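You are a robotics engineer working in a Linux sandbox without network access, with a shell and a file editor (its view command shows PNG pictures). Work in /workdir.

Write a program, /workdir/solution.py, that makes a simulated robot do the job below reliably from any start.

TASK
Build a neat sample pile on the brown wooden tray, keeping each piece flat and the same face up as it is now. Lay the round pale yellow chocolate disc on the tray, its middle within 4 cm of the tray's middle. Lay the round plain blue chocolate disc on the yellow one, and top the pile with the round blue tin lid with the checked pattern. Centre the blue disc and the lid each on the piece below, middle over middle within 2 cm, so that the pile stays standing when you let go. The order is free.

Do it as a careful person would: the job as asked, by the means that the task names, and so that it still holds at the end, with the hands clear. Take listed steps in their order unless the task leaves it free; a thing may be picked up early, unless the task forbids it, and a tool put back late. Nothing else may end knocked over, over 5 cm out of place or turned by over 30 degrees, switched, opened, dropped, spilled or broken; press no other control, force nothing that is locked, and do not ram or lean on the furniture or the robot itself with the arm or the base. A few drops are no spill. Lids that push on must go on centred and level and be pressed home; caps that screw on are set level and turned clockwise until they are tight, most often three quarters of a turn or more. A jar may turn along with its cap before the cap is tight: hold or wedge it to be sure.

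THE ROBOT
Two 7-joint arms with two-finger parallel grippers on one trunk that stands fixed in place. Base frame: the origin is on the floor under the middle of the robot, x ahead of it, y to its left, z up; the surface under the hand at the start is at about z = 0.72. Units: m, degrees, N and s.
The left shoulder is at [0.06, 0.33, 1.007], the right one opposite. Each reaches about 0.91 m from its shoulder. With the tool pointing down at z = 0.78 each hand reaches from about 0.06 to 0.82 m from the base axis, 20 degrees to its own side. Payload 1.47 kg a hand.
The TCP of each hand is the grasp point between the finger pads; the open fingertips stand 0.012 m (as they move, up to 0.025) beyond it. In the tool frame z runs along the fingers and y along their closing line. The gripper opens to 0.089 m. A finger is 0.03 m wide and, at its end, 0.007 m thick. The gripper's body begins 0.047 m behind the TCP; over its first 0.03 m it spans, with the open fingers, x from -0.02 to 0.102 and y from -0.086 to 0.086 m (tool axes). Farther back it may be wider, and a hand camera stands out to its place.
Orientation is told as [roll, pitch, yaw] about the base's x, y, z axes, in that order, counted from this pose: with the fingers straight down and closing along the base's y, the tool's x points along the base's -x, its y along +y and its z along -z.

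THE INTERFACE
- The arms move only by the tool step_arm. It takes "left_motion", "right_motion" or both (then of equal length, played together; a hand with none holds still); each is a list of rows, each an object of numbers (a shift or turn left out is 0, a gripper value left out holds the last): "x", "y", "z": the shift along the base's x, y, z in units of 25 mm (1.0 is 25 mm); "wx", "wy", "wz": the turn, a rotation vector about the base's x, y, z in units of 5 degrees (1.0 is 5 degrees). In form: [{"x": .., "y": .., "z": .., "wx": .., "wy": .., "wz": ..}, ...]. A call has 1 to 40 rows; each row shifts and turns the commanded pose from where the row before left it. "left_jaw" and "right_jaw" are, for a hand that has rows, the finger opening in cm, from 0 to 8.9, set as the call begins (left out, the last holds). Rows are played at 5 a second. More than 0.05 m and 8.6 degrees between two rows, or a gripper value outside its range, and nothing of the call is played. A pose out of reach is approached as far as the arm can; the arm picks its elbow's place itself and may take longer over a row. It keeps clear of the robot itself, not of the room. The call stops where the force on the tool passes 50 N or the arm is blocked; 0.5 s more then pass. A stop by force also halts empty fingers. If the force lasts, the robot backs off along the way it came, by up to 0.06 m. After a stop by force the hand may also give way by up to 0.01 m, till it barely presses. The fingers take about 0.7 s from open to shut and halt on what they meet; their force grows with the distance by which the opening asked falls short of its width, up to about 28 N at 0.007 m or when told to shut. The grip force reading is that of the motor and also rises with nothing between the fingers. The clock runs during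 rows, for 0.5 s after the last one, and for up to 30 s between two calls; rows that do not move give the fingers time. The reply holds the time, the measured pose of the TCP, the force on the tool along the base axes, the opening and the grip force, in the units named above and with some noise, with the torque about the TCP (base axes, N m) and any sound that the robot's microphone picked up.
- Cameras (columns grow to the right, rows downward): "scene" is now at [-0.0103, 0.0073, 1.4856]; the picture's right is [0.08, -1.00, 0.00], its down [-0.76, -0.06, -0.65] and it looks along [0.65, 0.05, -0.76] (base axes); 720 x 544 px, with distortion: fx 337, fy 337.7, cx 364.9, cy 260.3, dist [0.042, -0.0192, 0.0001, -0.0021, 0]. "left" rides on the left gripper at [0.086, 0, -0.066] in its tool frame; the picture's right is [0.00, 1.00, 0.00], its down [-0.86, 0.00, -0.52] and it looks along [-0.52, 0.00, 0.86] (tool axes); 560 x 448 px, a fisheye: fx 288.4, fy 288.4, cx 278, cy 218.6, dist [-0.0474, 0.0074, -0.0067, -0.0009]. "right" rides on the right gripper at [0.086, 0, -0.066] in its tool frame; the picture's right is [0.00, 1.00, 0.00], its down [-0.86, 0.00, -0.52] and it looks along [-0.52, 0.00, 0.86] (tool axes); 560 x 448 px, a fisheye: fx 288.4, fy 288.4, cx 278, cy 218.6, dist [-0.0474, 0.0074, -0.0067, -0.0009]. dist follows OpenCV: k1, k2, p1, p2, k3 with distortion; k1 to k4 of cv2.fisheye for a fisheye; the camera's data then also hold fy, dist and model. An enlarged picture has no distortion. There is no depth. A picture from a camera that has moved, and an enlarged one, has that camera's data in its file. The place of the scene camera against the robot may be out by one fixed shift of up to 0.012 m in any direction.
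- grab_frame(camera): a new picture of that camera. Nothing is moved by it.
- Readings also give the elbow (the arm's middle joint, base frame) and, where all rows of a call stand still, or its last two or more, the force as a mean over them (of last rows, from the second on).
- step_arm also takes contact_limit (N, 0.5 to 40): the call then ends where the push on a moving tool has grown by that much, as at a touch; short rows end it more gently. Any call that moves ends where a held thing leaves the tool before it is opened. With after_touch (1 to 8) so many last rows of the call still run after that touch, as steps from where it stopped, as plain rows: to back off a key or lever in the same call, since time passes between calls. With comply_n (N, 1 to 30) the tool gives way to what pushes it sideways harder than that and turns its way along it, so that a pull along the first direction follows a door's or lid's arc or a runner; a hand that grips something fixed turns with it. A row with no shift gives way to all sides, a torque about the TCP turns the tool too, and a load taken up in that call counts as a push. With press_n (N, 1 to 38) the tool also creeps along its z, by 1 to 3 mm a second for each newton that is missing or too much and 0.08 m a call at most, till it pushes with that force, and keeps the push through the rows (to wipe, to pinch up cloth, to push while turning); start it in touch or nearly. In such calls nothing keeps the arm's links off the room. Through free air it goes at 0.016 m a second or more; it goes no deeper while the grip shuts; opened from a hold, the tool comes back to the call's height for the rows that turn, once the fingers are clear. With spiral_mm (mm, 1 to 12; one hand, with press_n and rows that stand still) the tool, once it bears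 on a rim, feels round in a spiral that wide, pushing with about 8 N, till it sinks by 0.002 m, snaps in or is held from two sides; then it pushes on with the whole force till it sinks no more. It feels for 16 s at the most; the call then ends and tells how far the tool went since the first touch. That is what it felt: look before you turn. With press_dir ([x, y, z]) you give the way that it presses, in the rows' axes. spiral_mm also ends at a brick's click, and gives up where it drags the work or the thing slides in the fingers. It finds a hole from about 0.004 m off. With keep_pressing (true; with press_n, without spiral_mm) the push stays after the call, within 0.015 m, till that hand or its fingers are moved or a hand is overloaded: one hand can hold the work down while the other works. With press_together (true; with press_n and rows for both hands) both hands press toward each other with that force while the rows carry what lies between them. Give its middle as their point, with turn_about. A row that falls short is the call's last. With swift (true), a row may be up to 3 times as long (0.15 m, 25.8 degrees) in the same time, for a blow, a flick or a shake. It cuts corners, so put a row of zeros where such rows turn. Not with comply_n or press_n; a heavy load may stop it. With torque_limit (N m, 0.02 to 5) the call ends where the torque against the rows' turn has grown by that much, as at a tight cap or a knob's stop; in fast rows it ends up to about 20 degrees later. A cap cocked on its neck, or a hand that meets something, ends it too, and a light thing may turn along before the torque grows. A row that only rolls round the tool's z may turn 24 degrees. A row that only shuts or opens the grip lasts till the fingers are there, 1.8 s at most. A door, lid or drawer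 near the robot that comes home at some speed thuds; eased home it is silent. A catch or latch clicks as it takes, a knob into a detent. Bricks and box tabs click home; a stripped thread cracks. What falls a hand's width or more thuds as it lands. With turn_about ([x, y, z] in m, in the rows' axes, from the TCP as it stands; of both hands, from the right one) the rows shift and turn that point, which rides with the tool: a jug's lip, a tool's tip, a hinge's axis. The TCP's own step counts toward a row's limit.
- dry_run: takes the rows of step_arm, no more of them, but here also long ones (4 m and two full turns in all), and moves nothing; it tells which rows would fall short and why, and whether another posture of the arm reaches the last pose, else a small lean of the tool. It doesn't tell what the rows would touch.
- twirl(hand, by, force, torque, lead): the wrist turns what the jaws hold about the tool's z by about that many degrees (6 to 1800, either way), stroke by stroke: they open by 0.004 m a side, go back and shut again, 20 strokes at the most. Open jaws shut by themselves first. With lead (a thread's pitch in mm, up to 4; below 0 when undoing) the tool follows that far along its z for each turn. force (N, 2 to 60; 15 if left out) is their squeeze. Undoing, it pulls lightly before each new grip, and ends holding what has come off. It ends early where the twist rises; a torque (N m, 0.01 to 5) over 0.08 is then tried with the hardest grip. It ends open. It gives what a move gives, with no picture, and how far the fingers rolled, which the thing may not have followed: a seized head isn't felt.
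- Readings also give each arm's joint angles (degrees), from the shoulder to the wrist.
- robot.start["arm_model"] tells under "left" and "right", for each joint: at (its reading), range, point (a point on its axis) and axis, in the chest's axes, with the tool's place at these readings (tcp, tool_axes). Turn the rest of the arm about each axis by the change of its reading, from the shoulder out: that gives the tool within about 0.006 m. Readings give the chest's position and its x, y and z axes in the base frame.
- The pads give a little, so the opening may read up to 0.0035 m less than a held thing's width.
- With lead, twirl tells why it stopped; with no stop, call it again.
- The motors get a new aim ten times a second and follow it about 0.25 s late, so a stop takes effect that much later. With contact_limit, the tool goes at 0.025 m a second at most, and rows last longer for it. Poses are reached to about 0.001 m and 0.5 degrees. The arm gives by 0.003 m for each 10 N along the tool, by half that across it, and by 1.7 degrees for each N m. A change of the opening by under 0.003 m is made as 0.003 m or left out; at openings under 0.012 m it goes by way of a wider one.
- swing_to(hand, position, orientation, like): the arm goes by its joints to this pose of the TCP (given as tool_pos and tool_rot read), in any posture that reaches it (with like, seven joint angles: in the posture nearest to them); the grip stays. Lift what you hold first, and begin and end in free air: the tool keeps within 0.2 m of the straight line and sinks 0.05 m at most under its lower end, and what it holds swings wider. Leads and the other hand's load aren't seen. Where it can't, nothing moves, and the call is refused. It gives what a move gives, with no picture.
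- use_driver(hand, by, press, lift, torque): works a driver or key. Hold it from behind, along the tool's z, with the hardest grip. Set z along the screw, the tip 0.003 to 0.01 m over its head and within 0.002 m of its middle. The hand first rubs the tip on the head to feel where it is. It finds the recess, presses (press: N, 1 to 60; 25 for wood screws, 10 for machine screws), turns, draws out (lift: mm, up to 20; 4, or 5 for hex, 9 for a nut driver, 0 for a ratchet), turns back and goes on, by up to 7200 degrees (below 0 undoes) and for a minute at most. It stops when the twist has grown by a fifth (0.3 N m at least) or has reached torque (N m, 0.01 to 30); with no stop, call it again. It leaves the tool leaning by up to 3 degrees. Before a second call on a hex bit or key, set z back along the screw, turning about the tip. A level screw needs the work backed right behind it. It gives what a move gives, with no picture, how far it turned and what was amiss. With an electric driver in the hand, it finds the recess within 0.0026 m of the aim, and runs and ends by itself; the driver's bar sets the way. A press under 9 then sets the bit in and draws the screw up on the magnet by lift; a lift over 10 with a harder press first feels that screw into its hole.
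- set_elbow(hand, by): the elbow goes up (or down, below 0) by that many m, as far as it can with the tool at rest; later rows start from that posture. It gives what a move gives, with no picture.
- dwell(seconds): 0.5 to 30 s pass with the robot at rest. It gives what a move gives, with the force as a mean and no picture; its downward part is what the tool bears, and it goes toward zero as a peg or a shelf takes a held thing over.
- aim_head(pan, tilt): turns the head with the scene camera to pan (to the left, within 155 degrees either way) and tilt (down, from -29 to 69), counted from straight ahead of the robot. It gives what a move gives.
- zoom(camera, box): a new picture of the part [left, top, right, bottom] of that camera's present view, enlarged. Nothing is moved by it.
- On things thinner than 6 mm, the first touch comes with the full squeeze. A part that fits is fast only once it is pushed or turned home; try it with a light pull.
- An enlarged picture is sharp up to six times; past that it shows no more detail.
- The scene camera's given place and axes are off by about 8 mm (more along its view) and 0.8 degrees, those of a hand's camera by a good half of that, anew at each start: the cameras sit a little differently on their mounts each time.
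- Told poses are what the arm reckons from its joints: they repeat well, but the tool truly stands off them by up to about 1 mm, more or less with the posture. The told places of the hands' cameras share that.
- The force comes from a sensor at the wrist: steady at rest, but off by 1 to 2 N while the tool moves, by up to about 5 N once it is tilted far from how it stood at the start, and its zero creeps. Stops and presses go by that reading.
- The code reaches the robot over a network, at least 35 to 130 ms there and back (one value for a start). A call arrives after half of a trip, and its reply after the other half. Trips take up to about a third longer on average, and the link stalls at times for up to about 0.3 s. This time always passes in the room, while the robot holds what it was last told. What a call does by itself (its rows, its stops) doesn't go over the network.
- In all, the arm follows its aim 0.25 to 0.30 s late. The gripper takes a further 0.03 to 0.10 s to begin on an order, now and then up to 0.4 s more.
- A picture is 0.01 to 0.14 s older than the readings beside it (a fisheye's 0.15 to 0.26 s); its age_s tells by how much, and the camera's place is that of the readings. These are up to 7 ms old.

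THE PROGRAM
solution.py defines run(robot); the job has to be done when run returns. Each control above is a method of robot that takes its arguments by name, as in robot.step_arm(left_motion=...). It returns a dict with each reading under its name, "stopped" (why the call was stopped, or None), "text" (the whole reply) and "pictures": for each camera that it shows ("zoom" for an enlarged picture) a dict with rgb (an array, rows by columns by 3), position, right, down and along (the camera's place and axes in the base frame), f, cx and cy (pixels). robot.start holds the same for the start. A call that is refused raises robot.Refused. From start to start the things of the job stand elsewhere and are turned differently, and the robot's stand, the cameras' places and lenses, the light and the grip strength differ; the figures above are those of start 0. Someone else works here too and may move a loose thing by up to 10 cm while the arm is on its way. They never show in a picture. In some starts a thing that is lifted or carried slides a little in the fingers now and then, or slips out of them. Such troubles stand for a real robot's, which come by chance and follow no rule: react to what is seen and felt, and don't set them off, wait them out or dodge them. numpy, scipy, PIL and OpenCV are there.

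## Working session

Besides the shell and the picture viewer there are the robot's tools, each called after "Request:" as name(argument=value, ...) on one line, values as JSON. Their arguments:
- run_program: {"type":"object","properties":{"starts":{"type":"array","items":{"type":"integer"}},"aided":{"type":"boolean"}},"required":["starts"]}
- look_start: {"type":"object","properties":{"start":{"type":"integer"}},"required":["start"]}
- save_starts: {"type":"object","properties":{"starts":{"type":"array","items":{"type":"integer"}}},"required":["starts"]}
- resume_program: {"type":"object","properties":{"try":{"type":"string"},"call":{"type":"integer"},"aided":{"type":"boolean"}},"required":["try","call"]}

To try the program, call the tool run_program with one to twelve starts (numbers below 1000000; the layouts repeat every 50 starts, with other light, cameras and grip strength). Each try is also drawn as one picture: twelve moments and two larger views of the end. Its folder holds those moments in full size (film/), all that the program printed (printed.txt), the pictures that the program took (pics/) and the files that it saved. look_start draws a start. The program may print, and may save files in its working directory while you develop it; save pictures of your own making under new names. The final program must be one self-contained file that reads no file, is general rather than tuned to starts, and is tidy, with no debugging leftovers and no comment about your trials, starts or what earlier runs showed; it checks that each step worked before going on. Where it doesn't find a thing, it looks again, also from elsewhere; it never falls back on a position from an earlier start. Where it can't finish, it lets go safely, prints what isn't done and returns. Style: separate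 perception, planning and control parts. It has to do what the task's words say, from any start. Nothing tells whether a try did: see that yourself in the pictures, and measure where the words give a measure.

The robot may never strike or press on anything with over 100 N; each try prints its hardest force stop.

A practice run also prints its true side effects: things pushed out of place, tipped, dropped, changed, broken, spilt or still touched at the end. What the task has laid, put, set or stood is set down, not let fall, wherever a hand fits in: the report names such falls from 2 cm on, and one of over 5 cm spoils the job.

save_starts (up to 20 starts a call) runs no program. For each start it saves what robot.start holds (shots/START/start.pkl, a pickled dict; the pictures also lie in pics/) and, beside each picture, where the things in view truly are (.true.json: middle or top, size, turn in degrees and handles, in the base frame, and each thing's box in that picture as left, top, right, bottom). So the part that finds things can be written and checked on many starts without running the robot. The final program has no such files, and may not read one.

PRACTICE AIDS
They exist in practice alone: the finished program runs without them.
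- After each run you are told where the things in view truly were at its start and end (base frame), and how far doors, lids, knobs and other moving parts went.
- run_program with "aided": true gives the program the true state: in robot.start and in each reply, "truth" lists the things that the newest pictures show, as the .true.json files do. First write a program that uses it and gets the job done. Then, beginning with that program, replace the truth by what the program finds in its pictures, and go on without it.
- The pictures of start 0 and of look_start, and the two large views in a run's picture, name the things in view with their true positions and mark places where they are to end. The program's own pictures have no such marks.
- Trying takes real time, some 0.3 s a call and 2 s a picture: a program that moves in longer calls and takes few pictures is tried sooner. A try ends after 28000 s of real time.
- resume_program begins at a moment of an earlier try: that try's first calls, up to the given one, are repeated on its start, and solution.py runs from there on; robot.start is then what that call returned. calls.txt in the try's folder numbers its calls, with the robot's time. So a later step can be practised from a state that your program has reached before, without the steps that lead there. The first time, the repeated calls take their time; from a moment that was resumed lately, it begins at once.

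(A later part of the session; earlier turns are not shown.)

View /workdir/runs/004_start0/film.png

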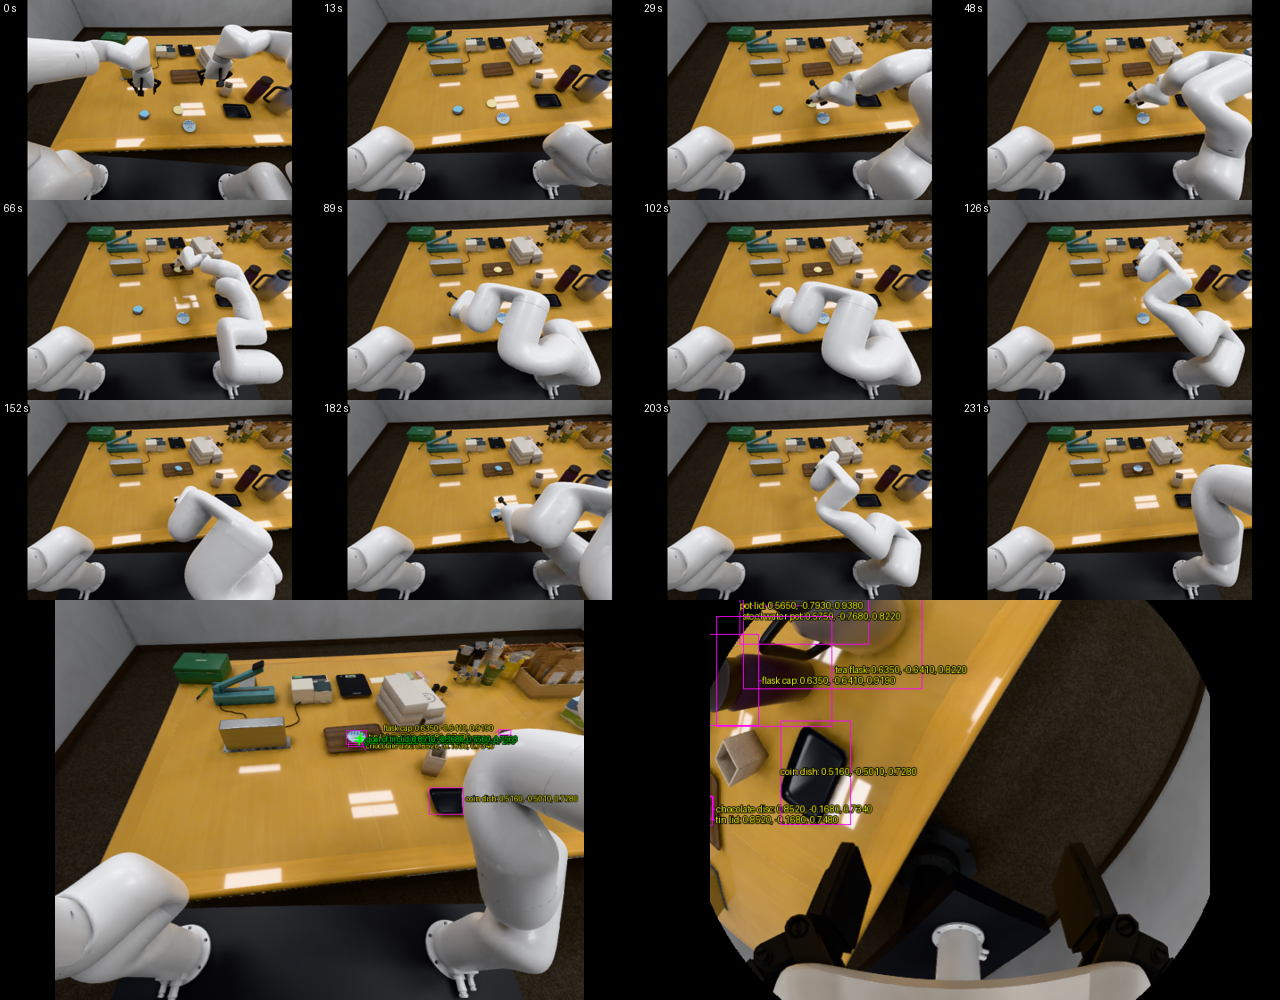

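```bash
cd /workdir && wc -l src/*.py && cat src/a_head.py src/b_perc.py
```

```text
  122 src/a_head.py
  363 src/b_perc.py
  211 src/c_plan.py
  454 src/d_ctrl.py
   39 src/z_dev.py
 1189 total
"""Pile the yellow disc, the blue disc and the checked tin lid on the wooden tray.

The head camera finds the things roughly; a hand camera, calibrated on the
hand's own fingers, finds them exactly.  Each piece is pinched by its rim,
carried level, and lowered until it touches.  For a tray far away the hand leans
outward, by the same angle when it takes a piece as when it sets it down.  A piece
that no single hand can both take and deliver is passed on by way of the table.
"""
from dataclasses import dataclass

import cv2
import numpy as np
from scipy.ndimage import distance_transform_edt, map_coordinates
from scipy.optimize import least_squares
from scipy.spatial.transform import Rotation

# =============================================================================
# The things and the robot (metres and degrees)
# =============================================================================


@dataclass(frozen=True)
class Piece:
    name: str
    width: float         # between the fingers
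    seen_radius: float   # of the outline in a picture
    seen_depth: float    # of the side wall that shows in the piece's own colour


YELLOW = Piece("yellow disc", 0.073, 0.0358, 0.0)
BLUE = Piece("blue disc", 0.073, 0.0365, 0.008)
LID = Piece("tin lid", 0.087, 0.0422, 0.0)
PILE = (YELLOW, BLUE, LID)
THICKNESS = 0.010

TABLE_Z = 0.72
TRAY_HALF = np.array([0.135, 0.085])
TRAY_FLOOR = TABLE_Z + 0.009
TRAY_RIM = TABLE_Z + 0.017
LEVELS = (0, 1, 2, 3)    # on the table, on the tray, second and third in the pile
WORK_CENTRE, WORK_HALF = np.array([0.65, 0.0]), np.array([0.42, 0.80])

SHOULDERS = {"left": np.array([0.06, 0.33, 1.007]), "right": np.array([0.06, -0.33, 1.007])}
OUTWARD = {"left": 1.0, "right": -1.0}
OPEN = 0.089
FINGER_HALF = 0.015
CAMERA_IN_TOOL = np.array([0.086, 0.0, -0.066])
CAMERA_LEAN = 31.0
UP = np.array([0.0, 0.0, 1.0])


class Setback(Exception):
    """A step did not work out; the job is looked at anew."""


@dataclass
class Place:
    xy: np.ndarray
    level: int = 0

    @property
    def z(self):
        """Height of the underside of a piece that lies here."""
        return TABLE_Z if self.level == 0 else TRAY_FLOOR + (self.level - 1) * THICKNESS


@dataclass
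class Tray:
    xy: np.ndarray
    yaw: float
    doubt: float = 0.0   # how far from xy the middle may lie, by the picture


@dataclass
class Pose:
    position: np.ndarray
    axes: np.ndarray     # the tool's x, y and z as columns

    def point(self, in_tool):
        return self.position + np.asarray(in_tool) @ self.axes.T

    def in_tool(self, point):
        return (np.asarray(point) - self.position) @ self.axes

    def shifted(self, by):
        return Pose(self.position + by, self.axes)


def norm(v):
    return float(np.linalg.norm(v))


def direction(heading):
    """Level unit vector at a heading."""
    return np.array([np.cos(np.radians(heading)), np.sin(np.radians(heading)), 0.0])


def grid(centre, half, step):
    """Points (rows along x, columns along y) that cover a rectangle."""
    counts = np.round(np.broadcast_to(half, 2) / step).astype(int)
    xs, ys = (c + step * np.arange(-n, n + 1) for c, n in zip(centre, counts))
    return np.stack(np.meshgrid(xs, ys, indexing="ij"), -1)


def at_height(xy, z):
    xy = np.asarray(xy, float)
    return np.concatenate([xy, np.broadcast_to(z, xy.shape[:-1])[..., None]], -1)


def tray_overhang(tray, xy):
    """Distance of points outside the tray's outline (below 0 inside)."""
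    along, across = direction(tray.yaw)[:2], direction(tray.yaw + 90)[:2]
    corner = 0.02
    q = np.abs(np.stack([(xy - tray.xy) @ along, (xy - tray.xy) @ across], -1)) - TRAY_HALF + corner
    return np.linalg.norm(np.maximum(q, 0), axis=-1) + np.minimum(q.max(-1), 0) - corner


def fingertip(opening):
    """How far the fingertips stand beyond the TCP; they advance as the jaws shut."""
    return float(np.interp(opening, [0.060, 0.073, 0.080, 0.089], [0.0212, 0.0181, 0.0156, 0.0123]))


# =============================================================================
# Perception
# =============================================================================


class View:
    """A picture with its camera, and what of it is not hidden by the hand."""

    def __init__(self, picture, mount_error=np.zeros(6)):
        self.picture = picture
        self.rgb = cv2.GaussianBlur(np.asarray(picture["rgb"], np.float32), (0, 0), 0.7)
        self.set_mount_error(mount_error)
        self.hsv = cv2.cvtColor(self.rgb / 255, cv2.COLOR_RGB2HSV)
        self.clear = np.ones(self.rgb.shape[:2], np.uint8)
        if picture.get("model") == "fisheye":
            rows, columns = np.indices(self.clear.shape)
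            self.clear[np.hypot(columns - picture["cx"], rows - picture["cy"]) > 0.97 * picture["f"]] = 0
        self.table_hsv = self._table_colour()

    def set_mount_error(self, error):
        """Move the camera by a shift and a turn, both in its own axes."""
        told = np.array([self.picture[k] for k in ("right", "down", "along")], float).T
        self.position = np.asarray(self.picture["position"], float) + told @ error[:3]
        self.axes = told @ Rotation.from_rotvec(error[3:]).as_matrix()

    def project(self, points):
        p = self.picture
        x, y, z = np.moveaxis((points - self.position) @ self.axes, -1, 0)
        k = p.get("dist", np.zeros(5))
        if p.get("model") == "fisheye":
            r = np.maximum(np.hypot(x, y), 1e-9)
            t = np.minimum(np.arctan2(r, z), 1.35)
            scale = t * np.polyval([k[3], k[2], k[1], k[0], 1], t * t) / r
            a, b = x * scale, y * scale
        else:
            a, b = (np.clip(v / np.maximum(z, 1e-6), -1.5, 1.5) for v in (x, y))
            r2 = a * a + b * b
            scale = np.polyval([k[4], k[1], k[0], 1], r2)
            a, b = (a * scale + 2 * k[2] * a * b + k[3] * (r2 + 2 * a * a),
                    b * scale + 2 * k[3] * a * b + k[2] * (r2 + 2 * b * b))
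        return np.stack([p["f"] * a + p["cx"], p.get("fy", p["f"]) * b + p["cy"]], -1)

    def read(self, image, points):
        """An image's values where the points show, and which points do show."""
        pixels = self.project(points)
        return read_pixels(image, pixels), read_pixels(self.clear, pixels, order=0) > 0

    def pixel_size(self, point):
        return norm(point - self.position) / self.picture["f"]

    def hide(self, points):
        hull = cv2.convexHull(np.round(self.project(points)).astype(np.int32).reshape(-1, 2))
        cv2.fillConvexPoly(self.clear, hull, 0)
        cv2.polylines(self.clear, [hull], True, 0, 5)

    def hide_hand(self, pose, opening):
        def box(*spans):
            axes = [np.linspace(a, b, 4) for a, b in spans]
            return pose.point(np.stack(np.meshgrid(*axes), -1).reshape(-1, 3))

        tip = fingertip(opening)
        for side in (1, -1):
            inner = side * opening / 2
            self.hide(box((-0.016, 0.016), (inner, inner + side * 0.009), (tip - 0.045, tip)))
            self.hide(box((-0.016, 0.018), (inner, inner + side * 0.042), (-0.07, tip - 0.030)))
        for y in np.arange(-0.06, 0.06, 0.02):
            self.hide(box((0.0, 0.036), (y, y + 0.02), (-0.07, -0.047)))

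    def _table_colour(self):
        hue, saturation, value = np.moveaxis(self.hsv, -1, 0)
        wood = (hue > 32) & (hue < 50) & (saturation > 0.45) & (value > 0.3)
        if wood.sum() < 500:
            return np.array([39.0, 0.65, 0.8])
        return np.median(self.hsv[wood & (value > 0.75 * np.percentile(value[wood], 85))], axis=0)

    def relative_colour(self):
        """Hue, saturation and brightness against the table's, which cancels the light."""
        hue, saturation, value = np.moveaxis(self.hsv, -1, 0)
        return hue - self.table_hsv[0], saturation / self.table_hsv[1], value / self.table_hsv[2]


def read_pixels(image, pixels, order=1):
    return map_coordinates(image, [pixels[..., 1], pixels[..., 0]], order=order, mode="constant")


def table_mask(view):
    hue, saturation, value = view.relative_colour()
    return (np.abs(hue) < 7) & (saturation > 0.72) & (value > 0.66)


def glare_mask(view):
    hue, saturation, value = view.relative_colour()
    return (hue > -30) & (hue < 25) & (saturation <= 0.8) & (value > 0.92)


def tray_mask(view):
    hue, saturation, value = view.relative_colour()
    return (hue > -28) & (hue < -2.5) & (saturation > 0.2) & (value > 0.22) & (value < 0.78)


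def piece_mask(view, piece):
    red, green, blue = np.moveaxis(view.rgb, -1, 0)
    hue, saturation, value = view.relative_colour()
    if piece is YELLOW:
        return (hue > 3) & (hue < 70) & (saturation < 0.7) & (value > 0.6) & (green - blue > 16)
    return (blue - red > 3) & (green > red) & (value > 0.3)


def outline_image(view, piece):
    """An image that steps up from a piece to what lies around it."""
    red, _, blue = np.moveaxis(view.rgb, -1, 0)
    if piece is YELLOW:
        return -0.6 * np.log(blue + 40)
    return (red - blue) / (red + blue + 30)


def edge_offsets(steps, offsets):
    """For each row of steps across an edge: where the edge lies, and its strength."""
    peak = steps.max(1, keepdims=True)
    near = np.abs(np.arange(len(offsets)) - steps.argmax(1)[:, None]) <= 8
    weights = np.maximum(steps - 0.6 * peak, 0) * near + 1e-9
    return weights @ offsets / weights.sum(1), peak[:, 0]


def robust_fit(misfit, prior, start):
    """Least squares in which far-off measurements lose their say and the prior keeps it."""
    def residuals(state):
        errors = misfit(state)
        return np.r_[errors / np.sqrt(1 + errors ** 2 / 4), prior(state)]

    return least_squares(residuals, start, x_scale=0.001).x


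# ---- The hand camera's mount, from the outline of the open fingers ----------


def finger_outline():
    """Points on the fingers' outline in the tool frame, with a step along it and one out of it."""
    points, along, outward = [], [], []
    for s in (1, -1):
        for start, end, out, count in (
                ((0.011, s * 0.04477, 0.0124), (-0.011, s * 0.04477, 0.0124), (0, -s, 1), 10),
                ((-0.0156, s * 0.04477, 0.008), (-0.0156, s * 0.04492, -0.026), (-1, -s, 0), 12),
                ((0.015, s * 0.05175, 0.009), (0.015, s * 0.05175, -0.003), (0, s, 0), 8),
                ((0.0142, s * 0.048, 0.0123), (0.0142, s * 0.050, 0.0123), (0, 0, 1), 3)):
            points += list(np.linspace(start, end, count))
            along += [np.subtract(end, start) * 0.05] * count
            outward += [np.multiply(out, 0.001)] * count
    return np.array(points), np.array(along), np.array(outward)


def find_mount_error(picture, pose):
    """The camera's error (shift, turn) that puts the open fingers where they show, or None."""
    view = View(picture)
    points, along, outward = finger_outline()
    brightness = view.rgb.max(2)

    def pixels(error, step=0.0):
        view.set_mount_error(error)
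        return view.project(pose.point(points + step))

    def normals(error):
        tangent = pixels(error, along) - pixels(error)
        normal = tangent[:, ::-1] * [1, -1] / np.linalg.norm(tangent, axis=1, keepdims=True)
        return normal * np.sign(np.sum((pixels(error, outward) - pixels(error)) * normal, 1, keepdims=True))

    def step_out(at, normal, gap):
        dark_inside = read_pixels(brightness, at - 2.5 * normal) < 75
        return dark_inside * (read_pixels(brightness, at + gap * normal) - read_pixels(brightness, at - gap * normal))

    def misfit(error):
        return np.sum((pixels(error) - seen) * normal, 1)[found]

    error = np.zeros(6)
    seen, normal, found = pixels(error), normals(error), np.ones(len(points), bool)
    shifts = grid((0, 0), 36, 1.0).reshape(-1, 1, 2)
    for finger in (points[:, 1] > 0, points[:, 1] < 0):
        score = np.clip(step_out(seen[finger] + shifts, normal[finger], 2.0), -20, 50).sum(1)
        seen[finger] += shifts[score.argmax()]
    for span in (0, 4.0, 2.5, 2.0):
        if span:
            offsets, normal, at = np.arange(-span, span + 0.1, 0.25), normals(error), pixels(error)
            offset, strength = edge_offsets(
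                step_out(at[:, None] + offsets[:, None] * normal[:, None], normal[:, None], 1.25), offsets)
            seen, found = at + offset[:, None] * normal, strength > 25
        error = robust_fit(lambda e: misfit(e) / (0.5 if span else 30), lambda e: e / 0.004 * (1 if span else 0.02), error)
    return error if np.sum(np.abs(misfit(error)) < 0.9) >= 0.85 * len(points) else None


# ---- Round pieces -----------------------------------------------------------

RAYS = np.array([direction(a) for a in range(0, 360, 4)])


def rim_points(view, piece, xy, top):
    """Where a piece's outline runs: along its top, or its foot where the side faces the camera."""
    points = at_height(xy, top - 0.001)[..., None, :] + piece.seen_radius * RAYS
    facing = np.sum((view.position - points) * RAYS, -1) > 0
    return points - piece.seen_depth * facing[..., None] * UP


def rim_steps(view, piece, image, points, rays, gap):
    """The step of the outline image across the rim at these points, and where it shows."""
    inside, inside_shows = view.read(image, points - gap * rays)
    outside, outside_shows = view.read(image, points + gap * rays)
    step, shows = outside - inside, inside_shows & outside_shows
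    if piece is YELLOW:
        step = np.maximum(step, -step * 1.5)   # glare on the table is paler still
    return step * shows, shows


def fit_rim(view, piece, image, xy, top, top_doubt):
    """Fit middle and height to the rim.  Also gives the shares of it that show and that fit."""
    pixel = view.pixel_size(at_height(xy, top))
    tolerance = max(0.0011, 0.6 * pixel)
    state = np.r_[xy, top]
    for span in (3.0, 2.0, 1.5):
        offsets = np.arange(-span * tolerance, span * tolerance, 0.25 * pixel)
        rim = rim_points(view, piece, state[:2], state[2])
        steps, shows = rim_steps(view, piece, image, rim[:, None] + offsets[:, None] * RAYS[:, None],
                                 RAYS[:, None], 1.5 * pixel)
        offset, strength = edge_offsets(steps, offsets)
        shows = shows.all(1)
        found = shows & (strength > 0.06)
        sight, seen_top = (rim + offset[:, None] * RAYS - view.position)[found], state[2]

        def misfit(s):
            edge = view.position + sight * (1 + (s[2] - seen_top) / sight[:, 2:])
            return np.linalg.norm(edge[:, :2] - s[:2], axis=1) - piece.seen_radius

        if found.sum() < 12:
            return state, 0.0, 0.0
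        state = robust_fit(lambda s: misfit(s) / (0.6 * tolerance), lambda s: 3 * (s[2] - top) / top_doubt, state)
    return state, shows.mean(), np.sum(np.abs(misfit(state)) < tolerance) / shows.sum()


def face_matches(view, piece, colour, xy, top):
    """Whether the face inside a fitted rim has the piece's look."""
    spots = grid(xy, piece.seen_radius, 0.0015)
    face = np.linalg.norm(spots - xy, axis=-1) < 0.88 * piece.seen_radius
    coloured, shows = view.read(colour, at_height(spots, top))
    coloured, shows = (coloured > 0.5) & face & shows, face & shows
    if shows.sum() < 0.3 * face.sum():
        return False
    share = coloured.sum() / shows.sum()
    if piece is YELLOW:
        return share > 0.7
    red = view.read(view.rgb[..., 0], at_height(spots, top))[0]
    window = np.ones((7, 7), np.uint8)
    swing = np.maximum(cv2.morphologyEx(red, cv2.MORPH_BLACKHAT, window), cv2.morphologyEx(red, cv2.MORPH_TOPHAT, window))
    inner = cv2.erode(coloured.astype(np.uint8), np.ones((5, 5), np.uint8)) > 0
    checked = np.sum(inner & (swing > 0.15 * red)) / max(inner.sum(), 1)
    if piece is LID:
        return share > 0.8 and checked > 0.08
    saturation = view.read(view.hsv[..., 1], at_height(spots, top))[0]
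    return checked < 0.08 and np.sum(coloured & (saturation > 0.22)) > 0.25 * shows.sum()


def find_rim(view, piece, centre, half, tops, top_doubt, least_shown=0.5):
    """Middle and top height (x, y, z) of a piece in a rectangle, at one of these heights, or None."""
    colour, image = piece_mask(view, piece).astype(np.float32), outline_image(view, piece)
    step = 0.003
    spots = grid(centre, np.add(half, piece.seen_radius), step)
    coloured, shows = view.read(colour, at_height(spots, np.mean(tops)))
    size = 2 * int(piece.seen_radius / step) + 1
    disc = cv2.getStructuringElement(cv2.MORPH_ELLIPSE, (size, size)).astype(np.float32)
    share = cv2.filter2D((coloured * shows).astype(np.float32), -1, disc / disc.sum(), borderType=cv2.BORDER_CONSTANT)
    around = cv2.blur((coloured * shows).astype(np.float32), (2 * size, 2 * size))
    promise = np.where(share > 0.2, share - around, 0)

    best, best_fit = None, 0.6
    for _ in range(6):
        if promise.max() <= 0.08:
            break
        seed = spots.reshape(-1, 2)[promise.argmax()]
        promise[np.linalg.norm(spots - seed, axis=-1) < 0.025] = 0
        gap = max(0.0025, 1.2 * view.pixel_size(at_height(seed, tops[0])))
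        middles = grid(seed, 0.021, 0.003).reshape(-1, 2)
        scores = np.array([np.clip(rim_steps(view, piece, image, rim_points(view, piece, middles, top), RAYS, gap)[0],
                                   0, 0.3).mean(1) for top in tops])
        top, middle = np.unravel_index(scores.argmax(), scores.shape)
        state, shown, fit = fit_rim(view, piece, image, middles[middle], tops[top], top_doubt)
        if (shown >= least_shown and fit > best_fit and np.all(np.abs(state[:2] - centre) <= np.add(half, 0.005))
                and face_matches(view, piece, colour, state[:2], state[2])):
            best, best_fit = state, fit
    return best


def find_piece(view, piece, centre, half, levels=LEVELS, least_shown=0.5):
    """The place of a piece that lies within a rectangle, or None."""
    tops = [Place(centre, level).z + THICKNESS for level in levels]
    rim = find_rim(view, piece, centre, half, tops, 0.004 if len(levels) > 1 else 0.001, least_shown)
    if rim is None:
        return None
    return Place(rim[:2], levels[int(np.argmin(np.abs(np.array(tops) - rim[2])))])


# ---- The tray and the free table --------------------------------------------


def find_tray(view, centre, half, known=None):
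    """The tray that best explains the brown in a rectangle, or None.

    Where the picture leaves a choice, the tray stays nearest to the known one.
    """
    evidence = tray_mask(view).astype(np.float32) - table_mask(view)
    evidence -= 0.3 * (evidence == 0) * glare_mask(view) * ~piece_mask(view, YELLOW)

    def best_match(centre, half, step, yaws):
        spots = grid(centre, np.add(half, 0.18), step)
        brown, shows = view.read(evidence, at_height(spots, TRAY_RIM - 0.003))
        brown = (brown * shows).astype(np.float32)
        scores = []
        for yaw in yaws:
            overhang = tray_overhang(Tray(np.zeros(2), yaw), grid((0, 0), 0.18, step))
            shape = np.clip(0.5 - overhang / step, 0, 1)
            shape = 1.5 * shape - 0.5 * (overhang < 0.02)
            scores.append(cv2.matchTemplate(brown, shape.astype(np.float32), cv2.TM_CCORR) * step ** 2)
        scores, margin = np.array(scores), round(0.18 / step)
        middles = spots[margin:-margin, margin:-margin]
        close = (scores > scores.max() - 0.0004).any(0)
        if known is not None:
            scores -= 0.003 * np.linalg.norm(middles - known.xy, axis=-1)
        turn, row, column = np.unravel_index(scores.argmax(), scores.shape)
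        xy = middles[row, column]
        tray = Tray(xy, yaws[turn], np.linalg.norm(middles[close] - xy, axis=-1).max())
        overhang = tray_overhang(tray, spots)
        return tray, brown[overhang < 0], brown[(overhang > 0.008) & (overhang < 0.035) & shows]

    rough = best_match(centre, half, 0.006, np.arange(0, 180, 6.0))[0]
    tray, inside, border = best_match(rough.xy, 0.012, 0.002, rough.yaw + np.arange(-5, 6.0))
    tray.doubt = max(tray.doubt, rough.doubt - 0.006)
    brown, bare = np.mean(inside > 0.5), np.mean(inside < -0.5)
    if known is not None:
        return tray if brown > 0.08 and bare < 0.15 * brown else None
    return tray if brown > 0.5 and bare < 0.1 and np.sum(border < 0) > 0.55 * len(border) else None


class Floorplan:
    """Which spots of the table top are bare in a view."""

    STEP = 0.004

    def __init__(self, view, centre, half):
        self.spots = grid(centre, half, self.STEP)
        bare, self.shows = view.read((table_mask(view) | glare_mask(view)).astype(np.float32),
                                     at_height(self.spots, TABLE_Z))
        taken = ((bare < 0.5) & self.shows).astype(np.uint8)
        self.taken = cv2.morphologyEx(taken, cv2.MORPH_OPEN, np.ones((3, 3), np.uint8)) > 0

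    def forget(self, where):
        """Drop loose things, whose places are kept apart, from the plan."""
        self.taken &= ~where(self.spots)

    def clearance(self, xy):
        """Distance from points to the nearest spot that is taken."""
        if not self.taken.any():
            return np.ones(np.shape(xy)[:-1])
        cells = (np.asarray(xy) - self.spots[0, 0]) / self.STEP
        return map_coordinates(distance_transform_edt(~self.taken) * self.STEP,
                               [cells[..., 0], cells[..., 1]], order=1, mode="nearest")
```

```bash
cd /workdir && cat src/c_plan.py
```

```text
# =============================================================================
# Planning
# =============================================================================

LEANS = range(0, 55, 5)
STRETCH = (0.23, 0.630, 0.642)   # shoulder to wrist: least, at ease, most
TIP_GAP = 0.0008                 # between shut fingertips and the underside of the piece
CARRY_Z = TRAY_RIM + 0.015       # of the underside of a carried piece
RING_RADIUS, RING_Z, RING_LEAN, PARK_HEADING = 0.45, 1.05, 10.0, 55.0


@dataclass
class Move:
    """One hand takes a piece to a spot; the piece is then on the pile, or on its way there."""
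    side: str
    lean: float
    goal: Place
    onto_pile: bool


def attitude(heading, lean):
    """Tool axes with the camera on the far side and the fingers leaning outward."""
    ahead, angle = direction(heading), np.radians(lean)
    x, z = np.cos(angle) * ahead + np.sin(angle) * UP, np.sin(angle) * ahead - np.cos(angle) * UP
    return np.column_stack([x, np.cross(z, x), z])


def bearing(side, xy):
    """Heading and level distance of a point from a shoulder."""
    dx, dy = xy[:2] - SHOULDERS[side][:2]
    return np.degrees(np.arctan2(dy, dx)), np.hypot(dx, dy)


def ring_pose(side, heading):
    """A pose on the arc, above everything on the table, along which an empty hand travels."""
    xy = (SHOULDERS[side] + RING_RADIUS * direction(heading))[:2]
    return Pose(at_height(xy, RING_Z), attitude(heading, RING_LEAN))


def lowest_corner(opening):
    """The fingertips' near corner in the tool frame; it is their lowest point when the hand leans."""
    return np.array([-FINGER_HALF, 0.0, fingertip(opening)])


def grip_pose(piece, place, heading, lean):
    """The pose in which the shut pads cover as much as they can of the rim at its widest."""
    behind = min(FINGER_HALF, 0.0012 / np.tan(np.radians(max(lean, 1))))
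    axes = attitude(heading, lean)
    corner = at_height(place.xy, place.z + TIP_GAP) - behind * direction(heading)
    return Pose(corner - axes @ lowest_corner(piece.width - 0.002), axes)


def look_pose(point, heading, lean, distance):
    """A pose from which the camera sees a point clear of the fingers, from as near upright as can be."""
    slant = np.radians(lean - CAMERA_LEAN + np.clip(CAMERA_LEAN - lean, 3, 15))
    axes = attitude(heading, lean)
    camera = point + distance * (np.cos(slant) * UP - np.sin(slant) * direction(heading))
    return Pose(camera - axes @ CAMERA_IN_TOOL, axes)


def stretch(side, pose):
    """Distance from the shoulder to the wrist joint."""
    reach = pose.point([0, 0, -0.247]) - SHOULDERS[side]
    along = reach @ pose.axes[:, 2]
    return np.hypot(along, norm(reach - along * pose.axes[:, 2]) - 0.076)


def strain(side, piece, place, lean, turn=0.0):
    """How hard it is for a hand to hold a piece at a place: 0 at ease, infinite out of reach."""
    heading, distance = bearing(side, place.xy)
    least, easy, most = STRETCH
    length = stretch(side, grip_pose(piece, place, heading + turn, lean))
    if not least <= length <= most or distance < 0.27 + 0.0035 * lean or heading * OUTWARD[side] < -62:
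        return np.inf
    return 1000 * max(0.0, length - easy)


def best_hand(piece, start, goal):
    """Cost, hand and lean of the easiest direct move; an upright hand grips best."""
    return min((lean + strain(side, piece, start, lean) + strain(side, piece, goal, lean)
                + 10 * bearing(side, start.xy)[1], side, lean) for side in SHOULDERS for lean in LEANS)


def pile_spot(tray):
    """Where the pile goes: the tray's middle, or a little short of it when that is at arm's length."""
    heading, distance = min((bearing(side, tray.xy) for side in SHOULDERS), key=lambda b: b[1])
    short = np.interp(distance, [0.79, 0.83, 0.865, 0.875], [0.0, 0.018, 0.022, 0.031])
    return Place(tray.xy - short * direction(heading)[:2], 1)


class World:
    """What is known of the things on the table."""

    def __init__(self):
        self.tray = None
        self.places = {}
        self.floorplan = None

    def others(self, piece):
        return [place for other, place in self.places.items() if other is not piece]

    def goal(self, piece):
        level = PILE.index(piece) + 1
        return pile_spot(self.tray) if piece is YELLOW else Place(self.places[PILE[level - 2]].xy, level)

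    def miss(self, piece):
        """How far a piece lies from where the task wants it, as a share of what the task allows."""
        place, level = self.places.get(piece), PILE.index(piece) + 1
        if place is None or place.level != level:
            return np.inf
        if piece is YELLOW:
            return norm(place.xy - self.tray.xy) / 0.04
        return norm(place.xy - self.places[PILE[level - 2]].xy) / 0.02

    def undone(self):
        """The pieces from the lowest one that is not yet well placed on up."""
        for index, piece in enumerate(PILE):
            if self.miss(piece) > (0.88 if piece is YELLOW else 0.5):
                return PILE[index:]
        return ()

    def in_the_way(self, piece):
        """The topmost later piece that lies on this one or on its goal, or None."""
        here, goal = self.places[piece], self.goal(piece)
        found = [other for other in PILE[PILE.index(piece) + 1:] if other in self.places
                 and (norm(self.places[other].xy - goal.xy) < 0.10 and self.places[other].level > 0
                      or norm(self.places[other].xy - here.xy) < 0.075 and self.places[other].level > here.level)]
        return max(found, key=lambda other: self.places[other].level, default=None)

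    def room(self, piece, xy):
        """Distance from points to the nearest thing other than this piece."""
        gaps = [self.floorplan.clearance(xy), tray_overhang(self.tray, xy)]
        gaps += [np.linalg.norm(xy - place.xy, axis=-1) - LID.width / 2 for place in self.others(piece)]
        return np.min(gaps, axis=0)

    def bare_spots(self, piece):
        """Places on the table with room for a piece and the fingers, and what each lacks of ample room."""
        spots = grid((0.56, 0.0), (0.18, 0.42), 0.03).reshape(-1, 2)
        room = self.room(piece, spots)
        return [(Place(xy), max(0.0, 0.13 - gap)) for xy, gap in zip(spots, room) if gap > 0.075]


def plan_move(world, piece):
    """The next move that brings a piece to the pile, directly or by way of the table."""
    start, goal = world.places[piece], world.goal(piece)
    cost, side, lean = best_hand(piece, start, goal)
    best = Move(side, lean, goal, True)
    for spot, lack in world.bare_spots(piece) if cost > 25 else ():
        first, side, lean = best_hand(piece, start, spot)
        total = 20 + 300 * lack + 10 * norm(spot.xy - start.xy) + first + best_hand(piece, spot, goal)[0]
        if total < cost:
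            cost, best = total, Move(side, lean, spot, False)
    if not np.isfinite(cost):
        raise Setback(f"no hand can bring the {piece.name} to the pile")
    return best


def plan_aside(world, piece):
    """A move that takes a piece to a bare spot of the table."""
    start, cost, best = world.places[piece], np.inf, None
    for spot, lack in world.bare_spots(piece):
        effort, side, lean = best_hand(piece, start, spot)
        effort += 300 * lack + 30 * norm(spot.xy - start.xy)
        if effort < cost:
            cost, best = effort, Move(side, lean, spot, False)
    if best is None:
        raise Setback(f"there is no room to lay the {piece.name} aside")
    return best


def run_up(piece, lean):
    """How far behind its grip pose a hand comes down so as to slide round a piece that barely fits."""
    if OPEN - piece.width > 0.008:
        return 0.0
    return 0.016 + min(FINGER_HALF, THICKNESS / np.tan(np.radians(max(lean, 1))))


def plan_heading(side, piece, place, lean, room, shunned=()):
    """The heading, near the arm's own, at which the fingers come down clear of other things."""
    straight = bearing(side, place.xy)[0]
    footprint = [(along, across * s) for s in (1, -1) for across in (0.047, 0.056)
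                 for along in np.linspace(-0.02 - run_up(piece, lean), 0.02, 5)]

    def cost(turn):
        frame = np.array([direction(straight + turn)[:2], direction(straight + turn + 90)[:2]])
        cramped = max(0.0, 0.012 - room(place.xy + footprint @ frame).min())
        failed = sum(abs(straight + turn - heading) < 15 for heading in shunned)
        return abs(turn) + 8000 * cramped + 60 * failed + 3 * strain(side, piece, place, lean, turn)

    turn = min(range(-60, 61, 10), key=cost)
    if not np.isfinite(cost(turn)):
        raise Setback(f"the {piece.name} is out of the {side} hand's reach")
    return straight + turn


def plan_route(world, side, start, end):
    """Points of a bow from start to end that keeps the hand away from what stands on the table."""
    along = np.linspace(0, 1, max(3, int(norm(end - start) / 0.03)))[:, None]
    across = (end - start)[::-1] * [1, -1]
    routes = [start + along * (end - start) + bow * 4 * along * (1 - along) * across
              for bow in (0, 0.1, -0.1, 0.2, -0.2, 0.3, -0.3)]

    def cost(route):
        reach = np.linalg.norm(route - SHOULDERS[side][:2], axis=1)
        beyond = max(reach.max() - reach[[0, -1]].max(), min(reach[[0, -1]].min(), 0.45) - reach.min())
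        near = np.maximum(0, 0.18 - world.floorplan.clearance(route))
        return np.linalg.norm(np.diff(route, axis=0), axis=1).sum() + 100 * np.mean(near ** 2) + 20 * beyond

    return min(routes, key=cost)
```

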